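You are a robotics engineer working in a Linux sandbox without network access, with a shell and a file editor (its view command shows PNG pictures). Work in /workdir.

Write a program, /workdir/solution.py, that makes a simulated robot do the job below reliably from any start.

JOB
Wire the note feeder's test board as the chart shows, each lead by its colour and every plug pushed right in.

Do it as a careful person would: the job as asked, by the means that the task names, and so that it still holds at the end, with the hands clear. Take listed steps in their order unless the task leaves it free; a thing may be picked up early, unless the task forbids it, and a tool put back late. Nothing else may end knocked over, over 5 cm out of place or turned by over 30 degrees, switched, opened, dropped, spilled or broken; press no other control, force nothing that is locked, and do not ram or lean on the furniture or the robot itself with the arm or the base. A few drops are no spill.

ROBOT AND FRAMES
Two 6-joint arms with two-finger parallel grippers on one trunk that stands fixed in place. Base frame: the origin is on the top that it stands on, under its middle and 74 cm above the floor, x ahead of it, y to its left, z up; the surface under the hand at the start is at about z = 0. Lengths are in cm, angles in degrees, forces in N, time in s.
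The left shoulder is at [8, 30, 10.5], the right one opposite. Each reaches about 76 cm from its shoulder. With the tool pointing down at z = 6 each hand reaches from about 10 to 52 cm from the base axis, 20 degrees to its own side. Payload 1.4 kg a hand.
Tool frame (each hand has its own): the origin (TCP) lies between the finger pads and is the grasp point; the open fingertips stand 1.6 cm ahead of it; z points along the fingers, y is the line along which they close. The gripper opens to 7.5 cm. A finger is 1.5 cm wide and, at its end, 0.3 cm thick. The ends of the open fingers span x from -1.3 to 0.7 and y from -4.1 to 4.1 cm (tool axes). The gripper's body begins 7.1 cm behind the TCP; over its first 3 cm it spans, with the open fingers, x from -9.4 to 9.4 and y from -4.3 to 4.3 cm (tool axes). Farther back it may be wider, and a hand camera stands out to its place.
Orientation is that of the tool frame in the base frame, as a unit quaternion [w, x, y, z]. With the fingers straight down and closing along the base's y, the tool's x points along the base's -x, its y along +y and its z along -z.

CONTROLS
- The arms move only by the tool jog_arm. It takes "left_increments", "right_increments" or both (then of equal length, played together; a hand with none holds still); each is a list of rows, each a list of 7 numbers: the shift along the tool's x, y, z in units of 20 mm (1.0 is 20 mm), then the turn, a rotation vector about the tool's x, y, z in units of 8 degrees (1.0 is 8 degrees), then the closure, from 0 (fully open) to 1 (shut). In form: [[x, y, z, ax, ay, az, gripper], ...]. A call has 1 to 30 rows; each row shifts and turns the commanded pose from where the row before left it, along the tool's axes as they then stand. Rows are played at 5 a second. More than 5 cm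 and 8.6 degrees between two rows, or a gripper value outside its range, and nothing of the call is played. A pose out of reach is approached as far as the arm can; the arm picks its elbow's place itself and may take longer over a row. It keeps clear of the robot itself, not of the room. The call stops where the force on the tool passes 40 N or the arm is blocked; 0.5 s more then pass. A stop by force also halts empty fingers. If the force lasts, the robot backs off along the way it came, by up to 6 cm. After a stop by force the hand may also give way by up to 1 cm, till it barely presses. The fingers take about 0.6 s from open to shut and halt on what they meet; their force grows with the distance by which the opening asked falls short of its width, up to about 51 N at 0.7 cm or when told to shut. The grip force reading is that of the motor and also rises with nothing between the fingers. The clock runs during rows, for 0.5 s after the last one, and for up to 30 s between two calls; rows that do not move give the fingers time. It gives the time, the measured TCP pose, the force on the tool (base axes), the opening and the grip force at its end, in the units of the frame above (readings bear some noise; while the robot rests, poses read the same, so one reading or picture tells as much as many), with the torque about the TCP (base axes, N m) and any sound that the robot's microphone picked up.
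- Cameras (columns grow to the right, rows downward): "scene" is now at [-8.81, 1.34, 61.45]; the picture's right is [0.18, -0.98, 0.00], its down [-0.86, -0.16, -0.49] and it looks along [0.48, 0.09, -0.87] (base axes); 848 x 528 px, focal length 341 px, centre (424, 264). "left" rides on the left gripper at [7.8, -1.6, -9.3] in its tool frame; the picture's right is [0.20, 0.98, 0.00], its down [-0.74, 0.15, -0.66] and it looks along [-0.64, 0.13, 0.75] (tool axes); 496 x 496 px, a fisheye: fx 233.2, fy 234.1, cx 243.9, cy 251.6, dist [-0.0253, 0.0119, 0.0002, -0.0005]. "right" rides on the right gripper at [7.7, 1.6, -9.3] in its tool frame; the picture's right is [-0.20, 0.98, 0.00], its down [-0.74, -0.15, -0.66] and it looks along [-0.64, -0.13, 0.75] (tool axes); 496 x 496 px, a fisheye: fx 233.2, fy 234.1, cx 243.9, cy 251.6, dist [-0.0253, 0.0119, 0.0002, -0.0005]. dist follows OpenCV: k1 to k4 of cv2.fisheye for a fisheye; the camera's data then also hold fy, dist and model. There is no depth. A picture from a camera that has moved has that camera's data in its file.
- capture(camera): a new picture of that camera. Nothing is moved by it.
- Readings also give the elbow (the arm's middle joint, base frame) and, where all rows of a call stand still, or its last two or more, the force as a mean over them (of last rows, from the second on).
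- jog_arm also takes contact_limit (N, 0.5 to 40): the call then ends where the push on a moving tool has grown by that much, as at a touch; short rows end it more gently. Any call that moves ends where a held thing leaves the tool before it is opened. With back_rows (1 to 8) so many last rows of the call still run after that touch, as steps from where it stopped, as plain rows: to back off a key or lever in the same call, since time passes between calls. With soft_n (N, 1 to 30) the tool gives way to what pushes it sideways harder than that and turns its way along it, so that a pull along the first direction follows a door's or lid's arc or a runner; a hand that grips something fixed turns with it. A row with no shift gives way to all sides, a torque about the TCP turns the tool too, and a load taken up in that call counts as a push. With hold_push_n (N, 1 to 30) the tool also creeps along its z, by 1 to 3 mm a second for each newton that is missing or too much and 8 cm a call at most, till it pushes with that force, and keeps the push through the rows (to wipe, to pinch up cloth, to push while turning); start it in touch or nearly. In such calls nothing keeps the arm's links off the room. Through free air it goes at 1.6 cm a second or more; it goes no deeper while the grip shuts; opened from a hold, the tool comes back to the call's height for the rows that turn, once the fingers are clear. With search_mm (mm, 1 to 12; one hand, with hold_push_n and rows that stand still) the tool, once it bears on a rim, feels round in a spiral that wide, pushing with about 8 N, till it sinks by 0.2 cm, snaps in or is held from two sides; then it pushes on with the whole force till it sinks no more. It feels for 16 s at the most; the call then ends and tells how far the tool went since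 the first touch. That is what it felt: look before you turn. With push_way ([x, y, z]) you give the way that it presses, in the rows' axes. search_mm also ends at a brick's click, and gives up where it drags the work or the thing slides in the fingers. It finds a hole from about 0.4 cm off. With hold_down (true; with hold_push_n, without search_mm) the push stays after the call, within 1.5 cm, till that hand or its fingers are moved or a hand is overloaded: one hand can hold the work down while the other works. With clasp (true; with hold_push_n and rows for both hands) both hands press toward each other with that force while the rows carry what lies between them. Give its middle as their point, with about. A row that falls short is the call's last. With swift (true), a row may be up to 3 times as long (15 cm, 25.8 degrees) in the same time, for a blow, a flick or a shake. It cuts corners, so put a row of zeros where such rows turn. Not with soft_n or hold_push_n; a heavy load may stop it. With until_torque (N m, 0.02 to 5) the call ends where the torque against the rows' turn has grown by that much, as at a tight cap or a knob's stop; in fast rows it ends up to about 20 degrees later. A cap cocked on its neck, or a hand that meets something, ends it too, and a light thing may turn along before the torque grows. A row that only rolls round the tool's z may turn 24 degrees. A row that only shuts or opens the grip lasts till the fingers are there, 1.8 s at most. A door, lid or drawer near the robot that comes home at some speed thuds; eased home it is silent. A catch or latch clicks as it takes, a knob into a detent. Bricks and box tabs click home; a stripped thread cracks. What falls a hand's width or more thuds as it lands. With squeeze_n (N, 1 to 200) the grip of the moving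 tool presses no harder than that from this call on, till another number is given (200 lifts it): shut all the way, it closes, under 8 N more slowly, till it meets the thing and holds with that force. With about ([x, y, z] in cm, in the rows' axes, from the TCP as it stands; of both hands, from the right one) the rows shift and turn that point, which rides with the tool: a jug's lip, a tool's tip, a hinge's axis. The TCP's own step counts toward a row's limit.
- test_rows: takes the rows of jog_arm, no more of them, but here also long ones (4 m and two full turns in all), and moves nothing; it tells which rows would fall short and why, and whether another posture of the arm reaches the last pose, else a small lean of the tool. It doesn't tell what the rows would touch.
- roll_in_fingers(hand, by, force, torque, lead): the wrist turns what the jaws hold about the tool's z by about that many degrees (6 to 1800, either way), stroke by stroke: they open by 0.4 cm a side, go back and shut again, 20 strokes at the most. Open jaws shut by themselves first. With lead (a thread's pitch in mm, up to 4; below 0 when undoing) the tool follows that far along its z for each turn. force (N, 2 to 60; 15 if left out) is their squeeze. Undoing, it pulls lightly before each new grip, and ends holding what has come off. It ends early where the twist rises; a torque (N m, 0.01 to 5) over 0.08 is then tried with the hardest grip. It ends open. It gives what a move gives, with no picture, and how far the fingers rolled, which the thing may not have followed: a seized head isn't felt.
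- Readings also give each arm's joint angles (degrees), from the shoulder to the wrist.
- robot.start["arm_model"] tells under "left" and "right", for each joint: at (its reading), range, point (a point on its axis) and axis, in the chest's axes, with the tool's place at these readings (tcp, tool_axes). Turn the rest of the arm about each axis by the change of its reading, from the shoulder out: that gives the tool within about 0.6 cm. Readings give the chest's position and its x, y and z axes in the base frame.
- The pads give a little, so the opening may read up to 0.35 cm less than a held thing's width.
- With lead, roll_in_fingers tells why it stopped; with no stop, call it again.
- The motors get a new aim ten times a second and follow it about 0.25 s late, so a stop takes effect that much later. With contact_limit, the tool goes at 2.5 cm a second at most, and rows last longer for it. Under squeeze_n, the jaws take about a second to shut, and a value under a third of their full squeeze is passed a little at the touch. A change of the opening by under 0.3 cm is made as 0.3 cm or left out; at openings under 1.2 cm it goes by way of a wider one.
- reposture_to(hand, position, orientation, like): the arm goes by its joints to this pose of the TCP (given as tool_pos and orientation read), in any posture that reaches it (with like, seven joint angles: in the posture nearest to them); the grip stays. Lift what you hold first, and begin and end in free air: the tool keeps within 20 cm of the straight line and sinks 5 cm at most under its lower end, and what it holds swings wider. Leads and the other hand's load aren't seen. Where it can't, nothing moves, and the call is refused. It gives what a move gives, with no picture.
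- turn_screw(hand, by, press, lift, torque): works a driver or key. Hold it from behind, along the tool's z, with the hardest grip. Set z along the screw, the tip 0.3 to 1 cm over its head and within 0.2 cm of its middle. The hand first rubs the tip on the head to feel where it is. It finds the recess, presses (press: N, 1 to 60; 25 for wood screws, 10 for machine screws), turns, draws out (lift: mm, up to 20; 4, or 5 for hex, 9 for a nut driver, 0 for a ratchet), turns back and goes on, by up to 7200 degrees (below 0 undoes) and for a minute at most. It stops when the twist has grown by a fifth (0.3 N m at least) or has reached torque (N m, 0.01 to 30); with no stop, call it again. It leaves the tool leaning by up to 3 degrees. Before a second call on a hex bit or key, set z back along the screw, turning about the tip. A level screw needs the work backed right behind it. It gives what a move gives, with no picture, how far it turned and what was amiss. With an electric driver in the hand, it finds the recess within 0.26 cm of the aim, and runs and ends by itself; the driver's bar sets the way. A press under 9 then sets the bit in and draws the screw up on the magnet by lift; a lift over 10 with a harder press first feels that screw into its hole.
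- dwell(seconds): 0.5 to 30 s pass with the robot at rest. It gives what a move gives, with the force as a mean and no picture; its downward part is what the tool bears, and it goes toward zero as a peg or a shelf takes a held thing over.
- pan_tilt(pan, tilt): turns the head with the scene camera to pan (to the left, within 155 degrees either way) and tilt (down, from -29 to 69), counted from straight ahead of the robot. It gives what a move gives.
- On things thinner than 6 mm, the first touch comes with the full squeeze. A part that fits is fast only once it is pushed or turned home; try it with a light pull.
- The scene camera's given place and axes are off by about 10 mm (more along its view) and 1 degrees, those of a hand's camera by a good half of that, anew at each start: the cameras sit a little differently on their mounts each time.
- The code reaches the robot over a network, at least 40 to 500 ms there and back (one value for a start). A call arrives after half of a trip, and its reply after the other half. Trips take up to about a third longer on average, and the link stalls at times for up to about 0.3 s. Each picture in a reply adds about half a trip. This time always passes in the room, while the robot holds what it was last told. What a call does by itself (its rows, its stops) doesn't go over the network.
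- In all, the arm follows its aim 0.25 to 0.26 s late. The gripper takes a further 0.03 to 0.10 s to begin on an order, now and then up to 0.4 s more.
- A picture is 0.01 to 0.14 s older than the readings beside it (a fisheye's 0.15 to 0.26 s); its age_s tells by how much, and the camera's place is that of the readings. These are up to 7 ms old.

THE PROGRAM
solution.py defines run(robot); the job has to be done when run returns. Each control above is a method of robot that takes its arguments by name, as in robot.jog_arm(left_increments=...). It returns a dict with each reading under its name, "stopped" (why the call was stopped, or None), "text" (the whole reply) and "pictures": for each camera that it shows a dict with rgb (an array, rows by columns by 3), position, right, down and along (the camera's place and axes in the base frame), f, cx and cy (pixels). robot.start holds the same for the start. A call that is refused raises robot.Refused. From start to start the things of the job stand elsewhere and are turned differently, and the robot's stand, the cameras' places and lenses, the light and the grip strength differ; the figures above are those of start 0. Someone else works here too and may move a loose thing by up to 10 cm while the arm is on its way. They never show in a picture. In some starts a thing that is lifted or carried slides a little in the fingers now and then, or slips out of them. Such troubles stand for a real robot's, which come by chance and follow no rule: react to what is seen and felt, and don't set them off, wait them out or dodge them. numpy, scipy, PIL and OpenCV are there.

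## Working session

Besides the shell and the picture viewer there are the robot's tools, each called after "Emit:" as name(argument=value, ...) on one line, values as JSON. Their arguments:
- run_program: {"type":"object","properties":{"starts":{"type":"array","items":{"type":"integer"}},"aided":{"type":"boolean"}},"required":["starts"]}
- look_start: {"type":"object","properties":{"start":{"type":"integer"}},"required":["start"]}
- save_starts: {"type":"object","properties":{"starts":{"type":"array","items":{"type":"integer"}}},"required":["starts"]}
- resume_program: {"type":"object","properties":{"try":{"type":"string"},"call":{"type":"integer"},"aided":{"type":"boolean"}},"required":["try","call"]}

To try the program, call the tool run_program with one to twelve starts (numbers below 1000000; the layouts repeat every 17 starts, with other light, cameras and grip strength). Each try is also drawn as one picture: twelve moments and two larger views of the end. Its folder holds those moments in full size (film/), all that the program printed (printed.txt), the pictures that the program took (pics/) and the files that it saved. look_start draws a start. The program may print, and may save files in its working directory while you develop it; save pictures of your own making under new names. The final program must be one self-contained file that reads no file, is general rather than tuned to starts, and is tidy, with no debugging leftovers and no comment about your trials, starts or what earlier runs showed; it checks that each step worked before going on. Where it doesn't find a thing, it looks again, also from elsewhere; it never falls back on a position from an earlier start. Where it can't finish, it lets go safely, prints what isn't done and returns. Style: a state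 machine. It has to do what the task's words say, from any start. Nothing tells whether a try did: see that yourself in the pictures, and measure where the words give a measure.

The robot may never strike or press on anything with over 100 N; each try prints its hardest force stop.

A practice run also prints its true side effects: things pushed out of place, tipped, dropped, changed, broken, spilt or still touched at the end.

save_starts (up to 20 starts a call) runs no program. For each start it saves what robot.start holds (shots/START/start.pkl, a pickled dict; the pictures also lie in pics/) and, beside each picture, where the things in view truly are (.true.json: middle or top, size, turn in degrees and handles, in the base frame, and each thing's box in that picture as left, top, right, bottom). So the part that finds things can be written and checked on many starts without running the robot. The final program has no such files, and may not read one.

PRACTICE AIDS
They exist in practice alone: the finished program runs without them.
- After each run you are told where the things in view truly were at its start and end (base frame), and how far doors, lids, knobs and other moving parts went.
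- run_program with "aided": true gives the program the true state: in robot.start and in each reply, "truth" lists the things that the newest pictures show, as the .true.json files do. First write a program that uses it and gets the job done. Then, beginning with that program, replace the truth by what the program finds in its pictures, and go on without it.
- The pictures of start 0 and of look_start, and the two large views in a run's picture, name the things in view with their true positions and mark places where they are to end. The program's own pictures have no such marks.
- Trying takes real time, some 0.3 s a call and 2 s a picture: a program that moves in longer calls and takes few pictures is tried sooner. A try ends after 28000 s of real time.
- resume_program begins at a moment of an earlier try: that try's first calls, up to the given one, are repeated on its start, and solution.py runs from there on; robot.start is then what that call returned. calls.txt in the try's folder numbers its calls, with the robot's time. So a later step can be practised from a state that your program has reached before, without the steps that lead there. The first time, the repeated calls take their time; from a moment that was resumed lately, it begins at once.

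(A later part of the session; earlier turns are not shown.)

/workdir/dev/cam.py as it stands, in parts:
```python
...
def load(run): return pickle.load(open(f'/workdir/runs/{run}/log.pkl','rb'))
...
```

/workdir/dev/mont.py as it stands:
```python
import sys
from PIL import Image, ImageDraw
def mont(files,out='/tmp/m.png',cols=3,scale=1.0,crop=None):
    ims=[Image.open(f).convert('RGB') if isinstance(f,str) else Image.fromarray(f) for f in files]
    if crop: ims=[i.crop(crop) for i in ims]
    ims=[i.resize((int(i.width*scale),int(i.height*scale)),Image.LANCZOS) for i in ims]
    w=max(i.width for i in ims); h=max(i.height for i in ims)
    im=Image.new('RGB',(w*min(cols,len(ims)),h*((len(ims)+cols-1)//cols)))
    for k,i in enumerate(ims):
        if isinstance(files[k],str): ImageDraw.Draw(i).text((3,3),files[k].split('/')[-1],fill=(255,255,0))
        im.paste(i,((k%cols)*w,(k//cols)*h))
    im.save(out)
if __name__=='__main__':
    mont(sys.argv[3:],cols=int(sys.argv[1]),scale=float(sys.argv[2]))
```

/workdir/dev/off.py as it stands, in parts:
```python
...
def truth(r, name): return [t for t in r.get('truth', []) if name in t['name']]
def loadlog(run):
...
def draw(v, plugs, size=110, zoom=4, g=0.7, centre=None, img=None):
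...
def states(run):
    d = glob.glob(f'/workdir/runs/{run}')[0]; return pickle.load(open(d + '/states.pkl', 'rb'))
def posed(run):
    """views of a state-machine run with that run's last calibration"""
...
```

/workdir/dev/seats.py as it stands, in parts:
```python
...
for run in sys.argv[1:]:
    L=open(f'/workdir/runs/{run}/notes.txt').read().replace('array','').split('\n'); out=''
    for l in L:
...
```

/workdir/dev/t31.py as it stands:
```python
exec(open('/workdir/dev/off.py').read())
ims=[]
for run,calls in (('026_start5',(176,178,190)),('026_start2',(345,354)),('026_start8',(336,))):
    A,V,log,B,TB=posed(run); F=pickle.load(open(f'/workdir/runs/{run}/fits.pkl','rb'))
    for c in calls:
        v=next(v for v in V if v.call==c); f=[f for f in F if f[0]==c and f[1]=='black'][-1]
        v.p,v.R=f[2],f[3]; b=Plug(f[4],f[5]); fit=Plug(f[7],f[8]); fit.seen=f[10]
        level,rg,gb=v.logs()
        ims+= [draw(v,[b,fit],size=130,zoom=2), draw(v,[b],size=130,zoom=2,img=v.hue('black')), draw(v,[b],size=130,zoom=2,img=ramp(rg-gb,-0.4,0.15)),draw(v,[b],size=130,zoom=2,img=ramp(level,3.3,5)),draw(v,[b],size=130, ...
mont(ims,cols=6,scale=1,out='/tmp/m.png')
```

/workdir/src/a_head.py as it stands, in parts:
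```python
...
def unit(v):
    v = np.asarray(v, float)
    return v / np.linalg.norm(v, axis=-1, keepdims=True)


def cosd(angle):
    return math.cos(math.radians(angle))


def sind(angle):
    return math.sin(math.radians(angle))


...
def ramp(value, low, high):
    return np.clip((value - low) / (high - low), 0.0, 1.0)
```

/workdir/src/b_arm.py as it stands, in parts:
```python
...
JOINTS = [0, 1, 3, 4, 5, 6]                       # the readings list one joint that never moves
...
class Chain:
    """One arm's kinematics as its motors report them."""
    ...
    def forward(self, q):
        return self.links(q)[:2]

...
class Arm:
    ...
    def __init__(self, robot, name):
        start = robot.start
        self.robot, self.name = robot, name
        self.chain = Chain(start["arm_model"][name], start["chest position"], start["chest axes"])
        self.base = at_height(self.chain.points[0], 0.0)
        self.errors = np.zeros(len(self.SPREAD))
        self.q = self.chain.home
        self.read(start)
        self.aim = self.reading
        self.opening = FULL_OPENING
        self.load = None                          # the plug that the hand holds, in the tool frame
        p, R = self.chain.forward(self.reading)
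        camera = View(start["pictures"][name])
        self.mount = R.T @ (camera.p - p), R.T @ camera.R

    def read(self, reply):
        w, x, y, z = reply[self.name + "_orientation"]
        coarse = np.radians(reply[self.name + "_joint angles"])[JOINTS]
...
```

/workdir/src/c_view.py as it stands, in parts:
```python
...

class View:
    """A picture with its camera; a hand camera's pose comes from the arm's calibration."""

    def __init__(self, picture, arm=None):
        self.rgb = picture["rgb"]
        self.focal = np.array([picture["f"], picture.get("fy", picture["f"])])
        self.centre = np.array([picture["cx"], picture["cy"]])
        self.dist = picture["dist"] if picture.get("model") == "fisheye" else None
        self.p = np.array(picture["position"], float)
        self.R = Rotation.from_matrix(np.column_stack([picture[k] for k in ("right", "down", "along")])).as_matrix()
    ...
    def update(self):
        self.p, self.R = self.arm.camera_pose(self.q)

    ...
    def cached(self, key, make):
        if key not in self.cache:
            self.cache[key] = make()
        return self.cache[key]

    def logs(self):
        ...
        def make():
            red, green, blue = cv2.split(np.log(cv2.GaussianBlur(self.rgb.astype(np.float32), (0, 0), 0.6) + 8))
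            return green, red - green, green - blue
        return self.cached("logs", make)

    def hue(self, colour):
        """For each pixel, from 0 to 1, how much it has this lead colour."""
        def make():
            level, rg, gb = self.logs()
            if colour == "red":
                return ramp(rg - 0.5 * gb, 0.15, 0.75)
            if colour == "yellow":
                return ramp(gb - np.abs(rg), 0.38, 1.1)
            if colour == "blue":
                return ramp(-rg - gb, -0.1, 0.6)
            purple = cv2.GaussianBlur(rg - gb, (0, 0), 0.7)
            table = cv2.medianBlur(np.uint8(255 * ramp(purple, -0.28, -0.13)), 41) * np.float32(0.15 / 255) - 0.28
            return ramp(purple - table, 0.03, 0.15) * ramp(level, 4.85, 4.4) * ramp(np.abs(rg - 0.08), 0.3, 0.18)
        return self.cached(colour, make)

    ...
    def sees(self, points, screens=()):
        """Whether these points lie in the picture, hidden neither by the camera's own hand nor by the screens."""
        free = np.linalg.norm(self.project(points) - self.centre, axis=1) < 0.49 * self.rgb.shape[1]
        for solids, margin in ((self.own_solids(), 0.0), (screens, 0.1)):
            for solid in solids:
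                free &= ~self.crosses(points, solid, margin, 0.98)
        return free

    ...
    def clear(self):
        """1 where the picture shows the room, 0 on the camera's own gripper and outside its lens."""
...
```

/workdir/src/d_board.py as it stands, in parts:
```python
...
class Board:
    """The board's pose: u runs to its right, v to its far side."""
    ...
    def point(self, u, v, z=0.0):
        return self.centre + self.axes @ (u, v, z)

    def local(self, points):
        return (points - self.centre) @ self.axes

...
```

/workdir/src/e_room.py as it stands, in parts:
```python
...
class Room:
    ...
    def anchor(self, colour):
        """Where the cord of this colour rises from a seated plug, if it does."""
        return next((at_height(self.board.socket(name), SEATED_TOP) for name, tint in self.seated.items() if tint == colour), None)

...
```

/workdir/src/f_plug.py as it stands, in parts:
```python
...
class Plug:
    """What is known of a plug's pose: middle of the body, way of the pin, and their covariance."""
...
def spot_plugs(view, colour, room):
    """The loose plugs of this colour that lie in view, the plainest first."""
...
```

View /tmp/m.png

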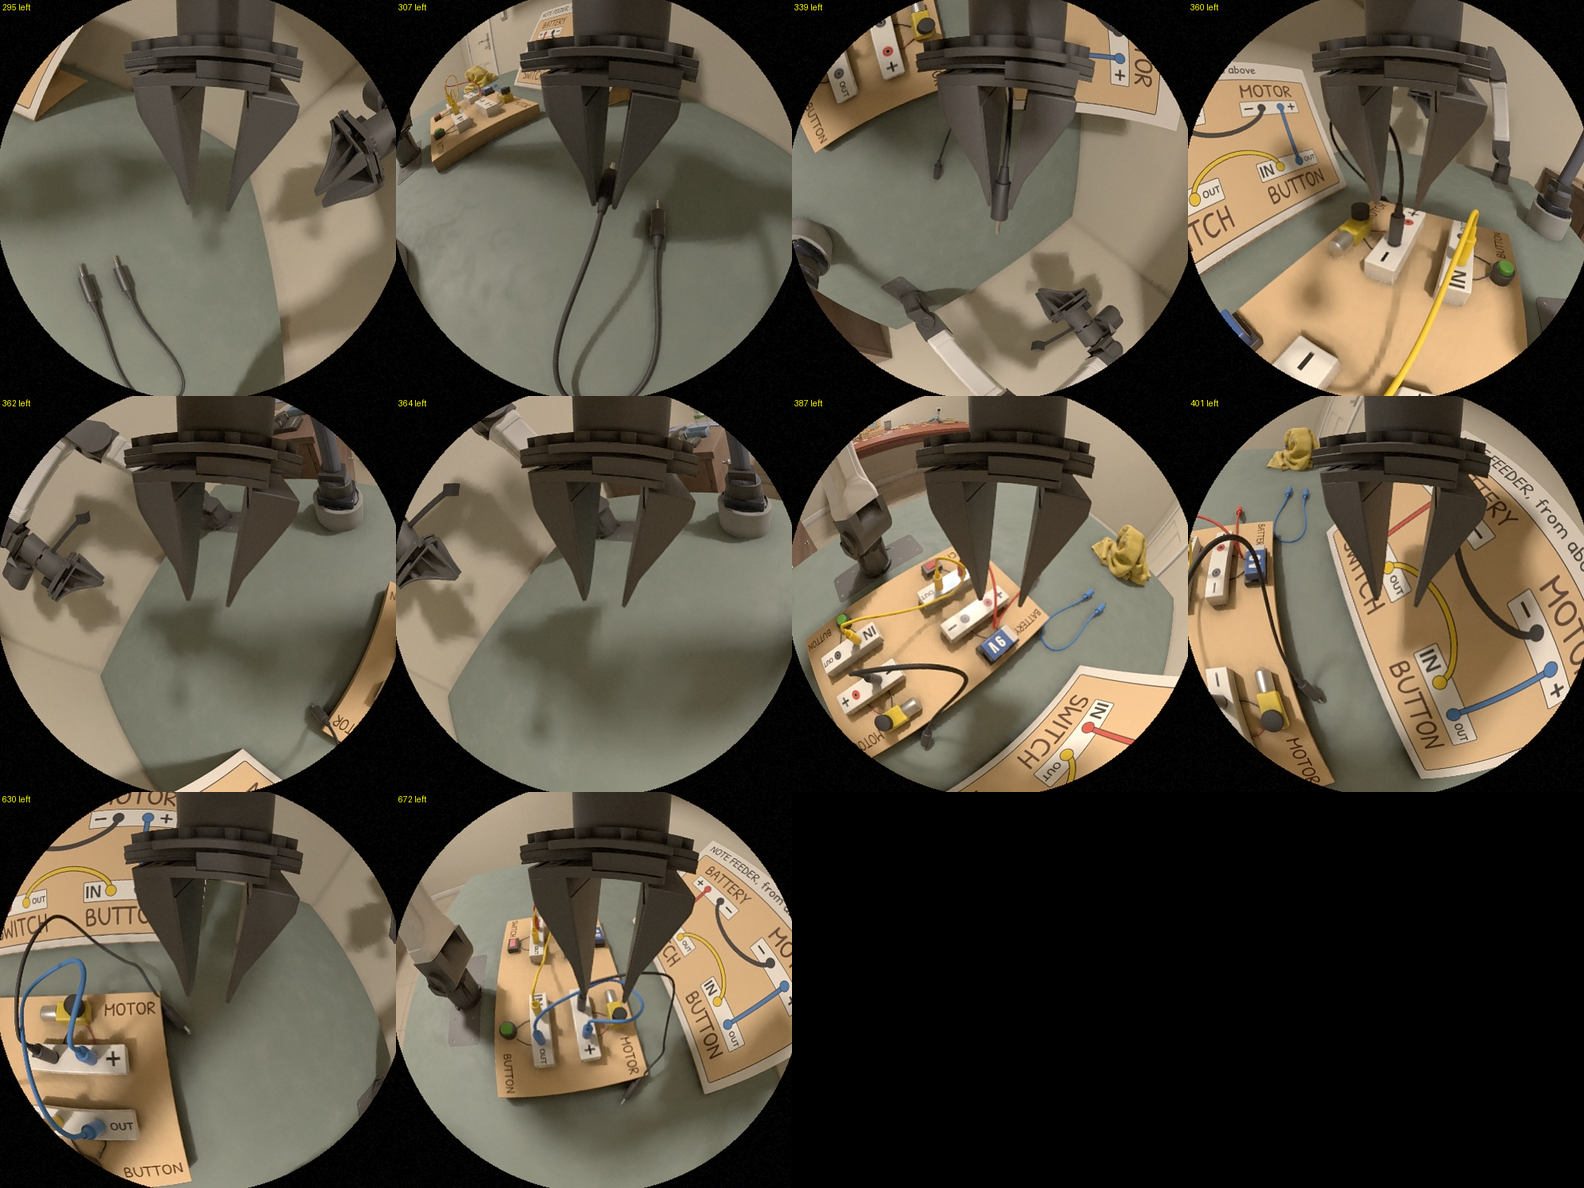

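```bash
cd /workdir/dev && cat > t34.py <<'E'
"""t34.py run...: per carry (approach state), the hand's path and the far end's azimuth about the plug"""
exec(open('/workdir/dev/off.py').read())
for run in sys.argv[1:]:
    log=pickle.load(open(f'/workdir/runs/{run}/log.pkl','rb')); S=states(run); keys=sorted(S)
    st=loadlog(run)[0][2] if 0 else None
    ch=Chain(log[0][2]['arm_model']['left'],log[0][2]['chest position'],log[0][2]['chest axes'])
    for k,k2 in zip(keys,keys[1:]):
        name,plain=pickle.loads(S[k]); j=plain[1]
        if name!='approach': continue
        col=j['colour']
        def tr(i,step):
            while 0<=i<len(log):
                r=log[i][2]
                if r.get('pictures') and [t for t in r.get('truth',[]) if t['name']==col+' plug']: return r['truth']
                i+=step
        b=j['room'][1]['board'][1]; B=Board(*b['centre'][:2],b['yaw'])
        def far(T,p): 
            P=[np.array(t['centre']) for t in T or [] if t['name']==col+' plug']; P=[x for x in P if math.dist(x,p)>4]
            return P[0] if P else None
        p0=np.array(log[k][2].get('left_tool_pos') or log[k-1][2]['left_tool_pos']); 
        f0=next((x for x in (far(tr(i,-1),p0) for i in range(k,k-30,-1)) if x is not None and x[2]<8),None)
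        pe=np.array(log[k2][2]['left_tool_pos'])
        f1=next((x for x in (far(tr(i,1),pe) for i in range(k2+1,min(k2+60,len(log)))) if x is not None),None)
        out=''
        q0=np.radians(log[k-1][2]['left_joint angles'] if 'left_joint angles' in log[k-1][2] else log[k-2][2]['left_joint angles'])[JOINTS]
        Q=[q0]+[np.radians(log[i][2]['left_joint angles'])[JOINTS] for i in range(k+1,k2+1) if 'left_joint angles' in log[i][2]]
        if len(Q)==2 and f0 is not None:
            for s in np.linspace(0,1,6):
                p,R=ch.forward(Q[0]+(Q[1]-Q[0])*s); d=R.T@(f0-p); x=d@(sind(62),0,-cosd(62))
                out+=f' {B.local(p).round().astype(int)[:2]}{math.degrees(math.atan2(d[1],-x)):.0f}°'
        print(run[-6:],k,col,'far',None if f0 is None else B.local(f0).round(),'->',None if f1 is None else B.local(f1).round(),out)
E
python3 t34.py 026_start0 026_start2 026_start5 026_start8; grep -h "station\|approach " ../runs/026_start0/notes.txt | grep -v STATE
```

```text
start0 105 red far [28.  7.  1.] -> [-24.   3.   1.] 
start0 179 yellow far [31. 12.  1.] -> [27. 10.  1.]  [25  4]18° [23  3]26° [20  2]19° [16  0]4° [12 -2]0° [ 7 -3]11°
start0 242 yellow far [ 7. -3.  6.] -> [ 7. -3.  6.]  [18  0]68° [14  1]85° [9 1]106° [4 0]154° [-1 -1]-92° [-6 -4]-60°
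start0 266 yellow far [-6. -3.  7.] -> [ 7. -3.  6.]  [-6 -3]51° [-6 -3]57° [-6 -3]59° [-6 -3]61° [-6 -3]61° [-6 -3]60°
start0 339 black far [31.  4.  1.] -> [19.  9.  2.]  [23  5]38° [22  5]51° [20  4]45° [16  4]-11° [11  3]-21° [7 2]-6°
start0 467 blue far [25.  0.  1.] -> [21.  1.  1.]  [26  6]60° [26  5]63° [25  2]62° [22  0]44° [17 -2]-61° [11 -3]-75°
start0 531 red far [-11.  -3.   6.] -> [-11.  -3.   6.]  [1 6]49° [0 7]47° [-2  7]47° [-4  6]48° [-7  4]55° [-10   3]81°
start0 594 blue far [11. -3.  6.] -> [11. -3.  6.]  [21  2]79° [21  2]95° [20  2]112° [17  2]135° [14  2]172° [11  2]-120°
start2 110 red far [26. 10.  1.] -> [-27.  -8.   1.] 
start2 175 yellow far [29. 12.  1.] -> [28. 10.  1.]  [25  4]20° [23  3]29° [19  2]21° [15  0]-2° [11 -1]-7° [ 7 -3]5°
start2 237 yellow far [ 7. -3.  6.] -> [ 5. -4.  6.]  [19  1]60° [16  1]79° [12  1]98° [7 0]121° [ 2 -2]-91° [-3 -4]-45°
start2 242 yellow far [ 8. -2.  6.] -> [ 6. -3.  6.]  [ 0 -3]-53° [-1 -3]-55° [-1 -3]-56° [-1 -3]-58° [-2 -3]-59° [-2 -4]-61°
start2 388 black far [28.  3.  1.] -> [13.  4.  5.]  [24  2]49° [22  3]69° [19  3]86° [15  3]-64° [11  3]-48° [7 3]-27°
start2 450 blue far [ 23. -10.   1.] -> [ 23. -10.   1.]  [26  1]73° [25  0]90° [23 -1]111° [20 -2]149° [16 -3]-108° [11 -3]-61°
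start2 543 red far [-11.  -2.   6.] -> [-11.  -2.   6.]  [ 4 -1]41° [3 3]42° [0 4]44° [-3  5]49° [-6  4]60° [-10   4]94°
start2 604 blue far [11. -3.  6.] -> [11. -3.  6.]  [22  2]71° [21  2]96° [19  2]121° [17  2]154° [14  3]-149° [11  3]-80°
start2 714 black far [24. -6.  1.] -> [8. 6. 4.] 
start5 102 red far [27. 10.  1.] -> [-26.  -4.   1.] 
start5 288 blue far [26. -6.  1.] -> [26. -3.  1.]  [26  4]72° [24  3]91° [22  1]115° [18  0]-150° [14 -2]-56° [10 -3]-26°
start5 347 red far [-11.  -4.   6.] -> [-11.  -4.   6.]  [4 5]47° [2 7]44° [-1  8]42° [-4  7]43° [-7  5]49° [-11   3]72°
start8 105 red far [25.  8.  1.] -> [-25.  -6.   1.] 
start8 175 yellow far [32.  8.  1.] -> [28.  5.  1.]  [27  5]31° [24  4]44° [21  3]36° [17  1]-7° [12  0]-16° [ 7 -3]-2°
start8 270 yellow far [ 8. -2.  6.] -> [7. 5. 6.]  [20  0]63° [16  1]85° [11  2]109° [5 1]160° [-1  0]-72° [-6 -3]-37°
start8 275 yellow far [ 8. -2.  6.] -> [ 8. -2.  6.]  [-7 -6]-9° [-6 -5]-12° [-6 -4]-15° [-6 -4]-18° [-6 -3]-21° [-6 -2]-24°
start8 403 black far [37.  8.  1.] -> [30.  8.  1.]  [26  1]21° [24  2]32° [21  3]17° [16  3]-13° [12  3]-12° [8 3]6°
start8 467 black far [8. 4. 6.] -> [8. 4. 6.]  [21  2]44° [17  4]71° [11  5]94° [5 5]124° [-1  5]-50° [-7  4]-24°
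start8 539 blue far [31. -1.  1.] -> [30. -2.  1.]  [24  2]51° [23  1]64° [22  0]69° [19 -1]29° [16 -2]-32° [12 -3]-27°
start8 606 red far [-10.  -2.   6.] -> [-10.  -2.   6.]  [6 0]41° [4 2]72° [1 3]98° [-2  3]126° [-7  3]167° [-10   4]-120°
start8 670 blue far [12. -2.  6.] -> [12. -1.  6.]  [19  1]57° [20  1]79° [19  1]100° [17  1]122° [15  1]153° [12  1]-123°
start8 677 blue far [12. -1.  6.] -> [13. -1.  6.]  [13  1]-126° [13  2]-127° [13  2]-129° [13  2]-131° [12  2]-134° [12  2]-138°
start8 733 blue far [13.  1.  6.] -> [13.  1.  6.]  [19 -2]36° [20  1]51° [20  3]63° [18  4]76° [16  4]93° [13  3]154°
start8 738 blue far [12. -2.  6.] -> [12. -2.  6.]  [12  0]153° [12  1]144° [12  1]137° [12  2]131° [12  3]127° [12  3]123°
  station [28.72  2.71 20.82] -110.86 [-0.69  0.26  0.67] [ 0.34 -0.07  0.41 -0.36  0.33]
  approach -18.6 [-18.64 -33.66 130.07  63.12 114.97  46.53]
  station [28.08  2.67 20.28] -105.53 [-0.68  0.19  0.71] [ 0.22 -0.08  0.14  0.25 -0.05]
  approach 201.4 [ 16.18 -32.58 128.18  68.74  66.95 -50.06]
  station [24.5  10.67 19.31] -107.9 [-0.67  0.22  0.71] [-0.06  0.02  0.15 -0.46  0.  ]
  approach 241.4 [-33.79 -32.13 127.79  71.95  64.3  -60.54]
  approach 251.4 [-34.26 -34.04 129.06  69.14  64.79 -49.8 ]
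  station [29.84  4.45 19.6 ] -106.23 [-0.67  0.2   0.71] [ 0.57  0.28 -0.2  -0.22 -0.07]
  approach 191.4 [ 11.18 -15.76 118.02  68.78  64.01 -66.14]
  station [30.18  1.7  20.33] -108.97 [-0.67  0.23  0.71] [ 0.64 -0.27  0.17 -0.25  0.02]
  approach 271.4 [ 44.43 -28.86 126.22  64.54 106.86  41.85]
  station [31.24 27.21 19.43] -60.43 [-0.6  -0.34  0.72] [ 1.51  0.05  0.22  0.29 -0.12]
  approach 1.4 [-16.17 -11.52 114.64  70.34 114.58  72.45]
  station [26.69  6.51 20.36] -107.33 [-0.73  0.23  0.65] [ 0.27 -0.21  0.68 -0.17  0.58]
  approach 211.4 [ 21.9  -21.94 124.08  54.2   70.82 -33.69]
```

```bash
cd /workdir/dev && cat > t35.py <<'E'
"""t35.py run from to [colour]: truth of leads and plugs at each picture, in the board's frame"""
exec(open('/workdir/dev/off.py').read())
run,lo,hi=sys.argv[1],int(sys.argv[2]),int(sys.argv[3]); col=sys.argv[4] if len(sys.argv)>4 else ''
log=pickle.load(open(f'/workdir/runs/{run}/log.pkl','rb')); t=truth(log[0][2],'board')[0]; B=Board(*t['centre'][:2],t['yaw']); last=None; p=None
for i,(n,kw,r) in enumerate(log):
    if 'left_tool_pos' in r: p=B.local(np.array(r['left_tool_pos'])).round().astype(int)
    if lo<=i<=hi and r.get('pictures'):
        s=' '.join(f"{t['name'][:3]}{B.local(np.array(t['centre'])).round().astype(int)}" if 'plug' in t['name'] else f"{t['name'][:3]}top{t.get('top_z')}" for t in r.get('truth',[]) if col in t['name'] and ('plug' in t['name'] or 'lead' in t['name']))
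        if s!=last: print(i,p,s)
        last=s
E
python3 t35.py 026_start0 339 410 black; python3 t35.py 026_start0 600 640; python3 t35.py 026_start8 1015 1030;  python3 t35.py 026_start8 100 135 red; python3 t35.py 026_start8 175 225 yellow
```

```text
339 [23  6 20] blatop19.2 bla[25  5 20] bla[30  4  1]
342 [ 7  3 12] blatop19.7 bla[ 7  3 11] bla[19  9  2]
344 [8 3 8] blatop18.0 bla[8 3 7] bla[19  9  2]
346 [7 3 8] blatop18.0 bla[7 3 7] bla[19  9  2]
360 [ 5  3 11] blatop16.4 bla[7 3 6] bla[20  9  2]
362 [30  4 19] blatop16.3 bla[7 3 6] bla[20  9  2]
379 [19 14 20] blatop15.4 bla[7 3 6] bla[20  9  2]
387 [-6  7 18] blatop16.1 bla[7 3 6] bla[ 7 12  2]
601 [11  3  8] redtop10.7 red[-11  -3   6] red[-11   3   6] yeltop12.0 yel[-7 -3  6] yel[ 7 -3  6] blutop13.6 blu[11 -3  6] blu[11  3  7] blatop14.5 bla[7 3 6] bla[20  8  2]
615 [ 9  2 11] redtop10.7 red[-11  -3   6] red[-11   3   6] yeltop12.0 yel[-7 -3  6] yel[ 7 -3  6] blutop12.3 blu[11 -3  6] blu[11  3  6] blatop12.5 bla[7 3 6] bla[20  8  1]
617 [ 8 18 18] redtop10.7 red[-11  -3   6] red[-11   3   6] yeltop12.0 yel[-7 -3  6] yel[ 7 -3  6] blutop12.2 blu[11 -3  6] blu[11  3  6] blatop12.5 bla[7 3 6] bla[20  8  1]
1015 [11  7 19] redtop10.0 red[-10   0   6] red[-12   6   6] yeltop10.2 yel[7 6 6] yel[-7  2  6] blutop16.9 blu[10  8  6] blu[ 8 13  6] blatop9.7 bla[ 5 12  6] bla[-9  7  6]
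105 [24  0 20] redtop18.8 red[26  1 19] red[24  8  1]
112 [-11  -3  12] redtop15.4 red[-11  -3  11] red[-26  -8   1]
114 [-12  -2   8] redtop11.6 red[-12  -3   7] red[-26  -7   1]
129 [-9 -2 10] redtop10.3 red[-11  -3   6] red[-26  -7   1]
175 [26  4 21] yeltop19.5 yel[28  5 20] yel[31  8  1]
178 [ 7 -3 13] yeltop16.8 yel[ 7 -3 11] yel[28  5  1]
180 [ 8 -3  9] yeltop15.6 yel[ 8 -3  7] yel[28  5  1]
193 [ 5 -4 12] yeltop15.0 yel[ 7 -3  6] yel[28  5  1]
218 [ 5 -4 11] yeltop14.8 yel[ 7 -3  6] yel[28  5  1]
```

```bash
cd /workdir && ls runs/026_start8 runs/026_start8/film; python3 dev/pv.py 026_start8 762-765,896-899,1009-1023 -m left -c 4 -s 0.8
```

```text
runs/026_start8:
calls.txt
film
film.png
fits.pkl
log.pkl
notes.txt
pics
printed.txt
solution.py
states.pkl

runs/026_start8/film:
00_0s.png
01_51s.png
02_118s.png
03_203s.png
04_312s.png
05_483s.png
06_757s.png
07_935s.png
08_1160s.png
09_1429s.png
10_1759s.png
11_2095s.png
[762, 764, 896, 898, 1009, 1011, 1013, 1015, 1017, 1019, 1021, 1023]
```

View /tmp/m.png

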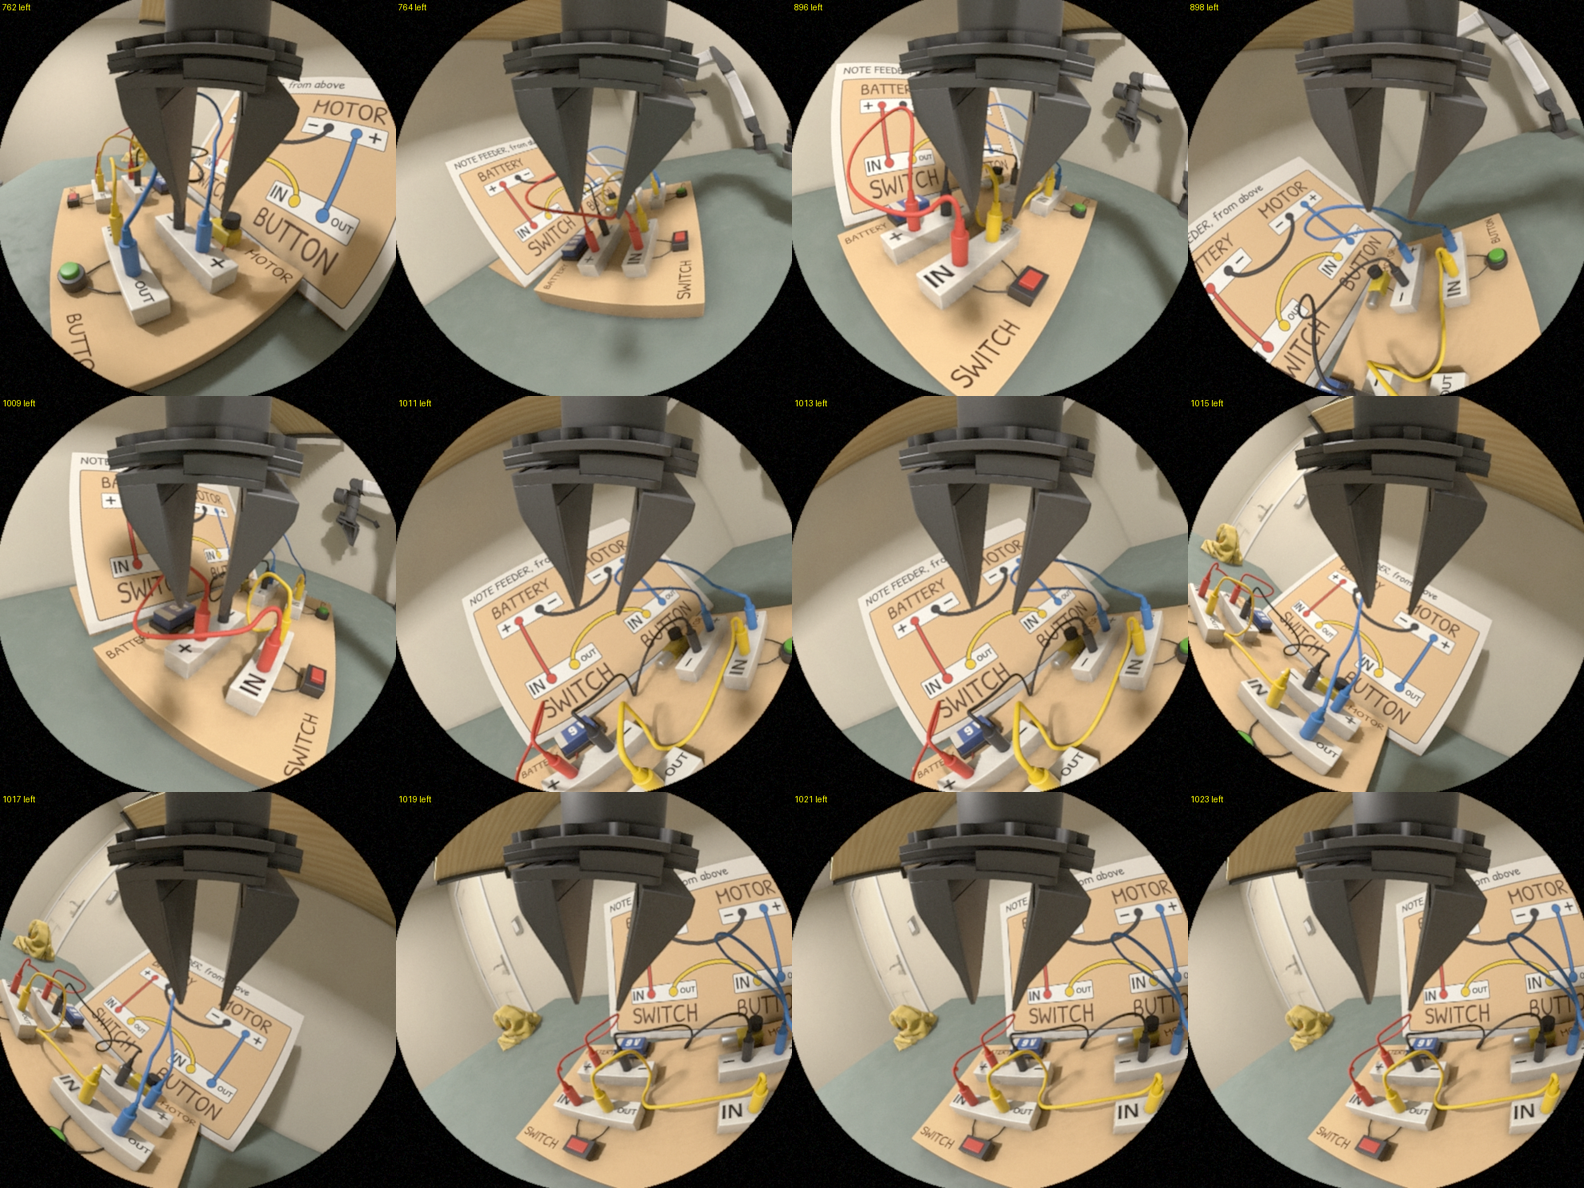

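```bash
cd /workdir && cp -r src /tmp/src_026 && python3 - <<'E'
import re
p='src/c_view.py'; s=open(p).read()
s=s.replace('''class View:
    """A picture''','''TABLE_COLOUR = np.array([4.65, 0.0, 0.18])        # in the terms of View.logs, under plain light


class View:
    """A picture''')
s=s.replace('''            return green, red - green, green - blue
        return self.cached("logs", make)
''','''            return np.array([green, red - green, green - blue]) - np.float32(self.arm.cast if self.arm else 0).reshape(-1, 1, 1)
        return self.cached("logs", make)

    def colour_cast(self):
        """How far the table, the least red of the large things in view, is from its plain colour."""
        logs = self.logs()[:, self.clear() > 0]
        logs = logs[:, (logs[0] > 4) & (logs[2] > -0.05)]
        return np.median(logs[:, logs[1] < np.percentile(logs[1], 3) + 0.07], 1) - TABLE_COLOUR
''')
a=s.index('            purple = '); b=s.index('        return self.cached(colour, make)')
s=s[:a]+'''            not_green = cv2.GaussianBlur(rg - 0.42 * gb, (0, 0), 0.7)
            return ramp(not_green, -0.04, 0.03) * ramp(level, 4.65, 4.2) * ramp(np.hypot(rg - 0.12, gb - 0.17), 0.36, 0.22)
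'''+s[b:]
open(p,'w').write(s)
p='src/b_arm.py'; s=open(p).read()
s=s.replace('''        self.mount = R.T @ (camera.p - p), R.T @ camera.R
''','''        self.mount = R.T @ (camera.p - p), R.T @ camera.R
        self.cast = np.zeros(3)
        self.cast = View(start["pictures"][name], self).colour_cast()
''')
open(p,'w').write(s)
E
cd dev && python3 t31.py
```

```text
(no output)
```

View /tmp/m.png

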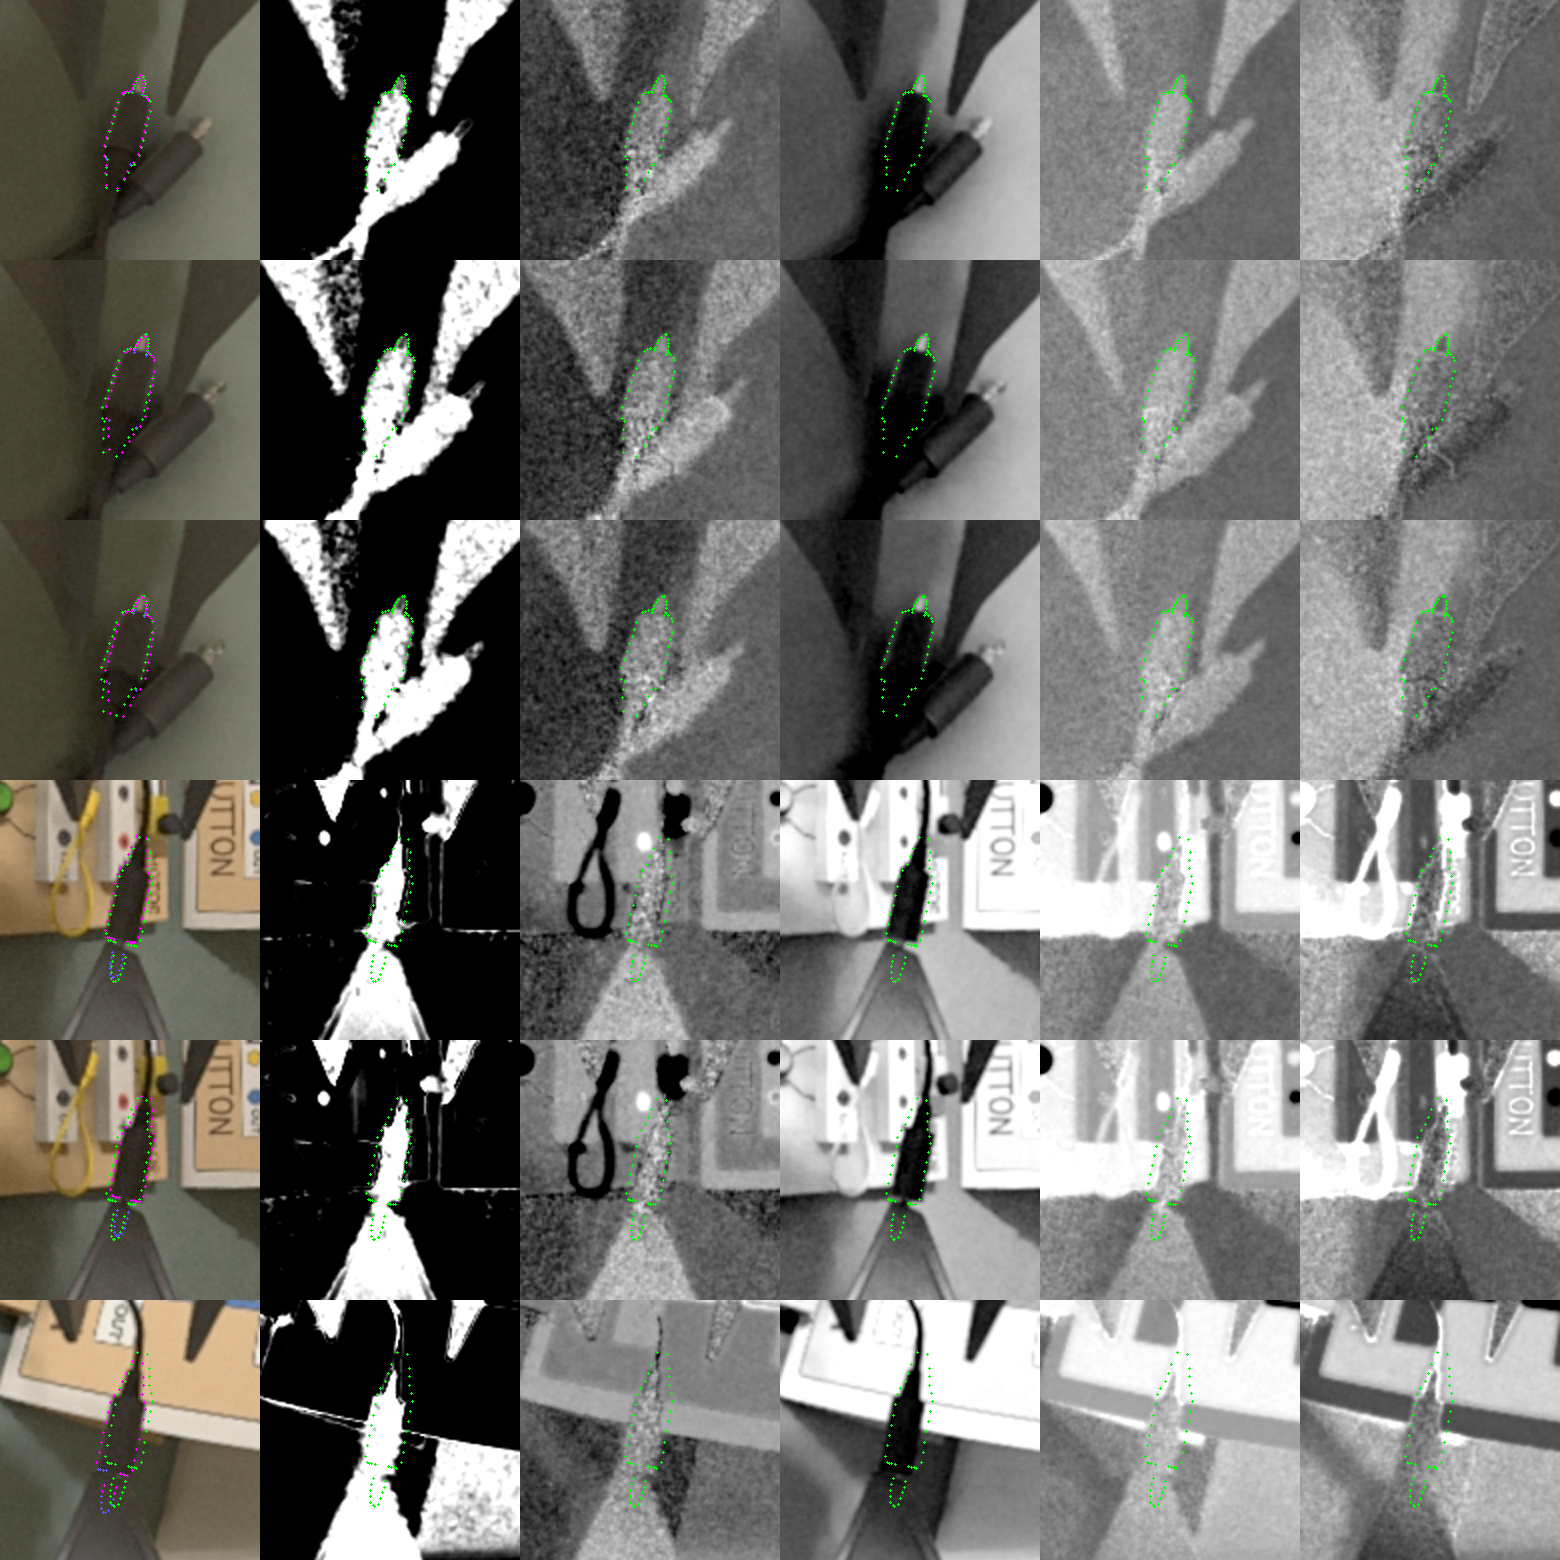

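```bash
cd /workdir/dev && cat >> off.py <<'E'
def alive(x):
    if isinstance(x, tuple) and x and isinstance(x[0], str) and x[0].startswith('$'):
        if x[0] in ('$robot', '$method'): return x
        o = object.__new__(globals()[x[0][1:]]); vars(o).update({k: alive(v) for k, v in x[1].items()}); return o
    if isinstance(x, dict): return {k: alive(v) for k, v in x.items()}
    if isinstance(x, (list, tuple)): return type(x)(alive(v) for v in x)
    return x
def job_at(S, call):
    k = max(k for k in S if k <= call); name, plain = pickle.loads(S[k]); return name, alive(plain)
E
cat > t36.py <<'E'
"""t36.py colours run[:last]...: spot_plugs on every look_over view against truth"""
exec(open('/workdir/dev/off.py').read())
import re
cols=sys.argv[1].split(','); ims=[]; tot={}
for a in sys.argv[2:]:
    run,_,last=a.partition(':'); last=int(last or 9999)
    A,V,log,B,TB=posed(run); S=states(run)
    calls=[int(m.group(1)) for m in re.finditer(r'look_over \w+ \[[^\]]*\] (\d+)',open(f'/workdir/runs/{run}/notes.txt').read())]
    for v in V:
        if v.call not in calls or v.call>last: continue
        _,job=job_at(S,v.call-1); room=job.room; tb=[t for t in v.truth if 'board' in t['name']]
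        if tb and math.dist(tb[0]['centre'][:2],TB.centre[:2])>1: continue
        for c in cols:
            if sum(x==c for x in room.seated.values())==2: continue
            T=[B.point(*TB.local(np.array(t['centre']))) for t in v.truth if t['name']==c+' plug' and t['centre'][2]<5.3]
            P=spot_plugs(v,c,room); k=tot.setdefault(c,[0,0,0]); n=1 if room.anchor(c) is not None else 2
            for t in T:
                hit=[p for p in P if np.linalg.norm(np.cross(p.centre-t,unit(t-v.p)))<0.9]
                if hit: k[0]+=1
                elif unit(t-v.p)[2]<-0.62 and v.sees(t+np.array([[0,0,0],[2,0,0],[-2,0,0],[0,2,0],[0,-2,0]])).all() and np.linalg.norm(t-v.p)<36:
                    k[1]+=1; im=draw(v,[Plug(t,(1,0,0))][:0],size=100,zoom=2,centre=t); cv2.putText(im,f'miss {run[-2:]} {v.call}',(3,14),0,0.5,(255,255,0)); ims.append(im)
            for p in P[:n]:
                if not any(np.linalg.norm(np.cross(p.centre-t,unit(t-v.p)))<0.9 for t in T):
                    k[2]+=1; im=draw(v,[p],size=100,zoom=2); cv2.putText(im,f'false {run[-2:]} {v.call} {c[:3]} {p.quality:.2f}',(3,14),0,0.45,(255,0,255)); ims.append(im)
        v.cache.clear()
print(tot)
if ims: mont(ims[:56],cols=8,scale=1,out='/tmp/m.png')
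E
time python3 t36.py black 026_start0 026_start2 026_start5 026_start8
```

```text
{'black': [49, 59, 27]}
real	1m39.602s
user	1m36.564s
sys	0m2.670s
```

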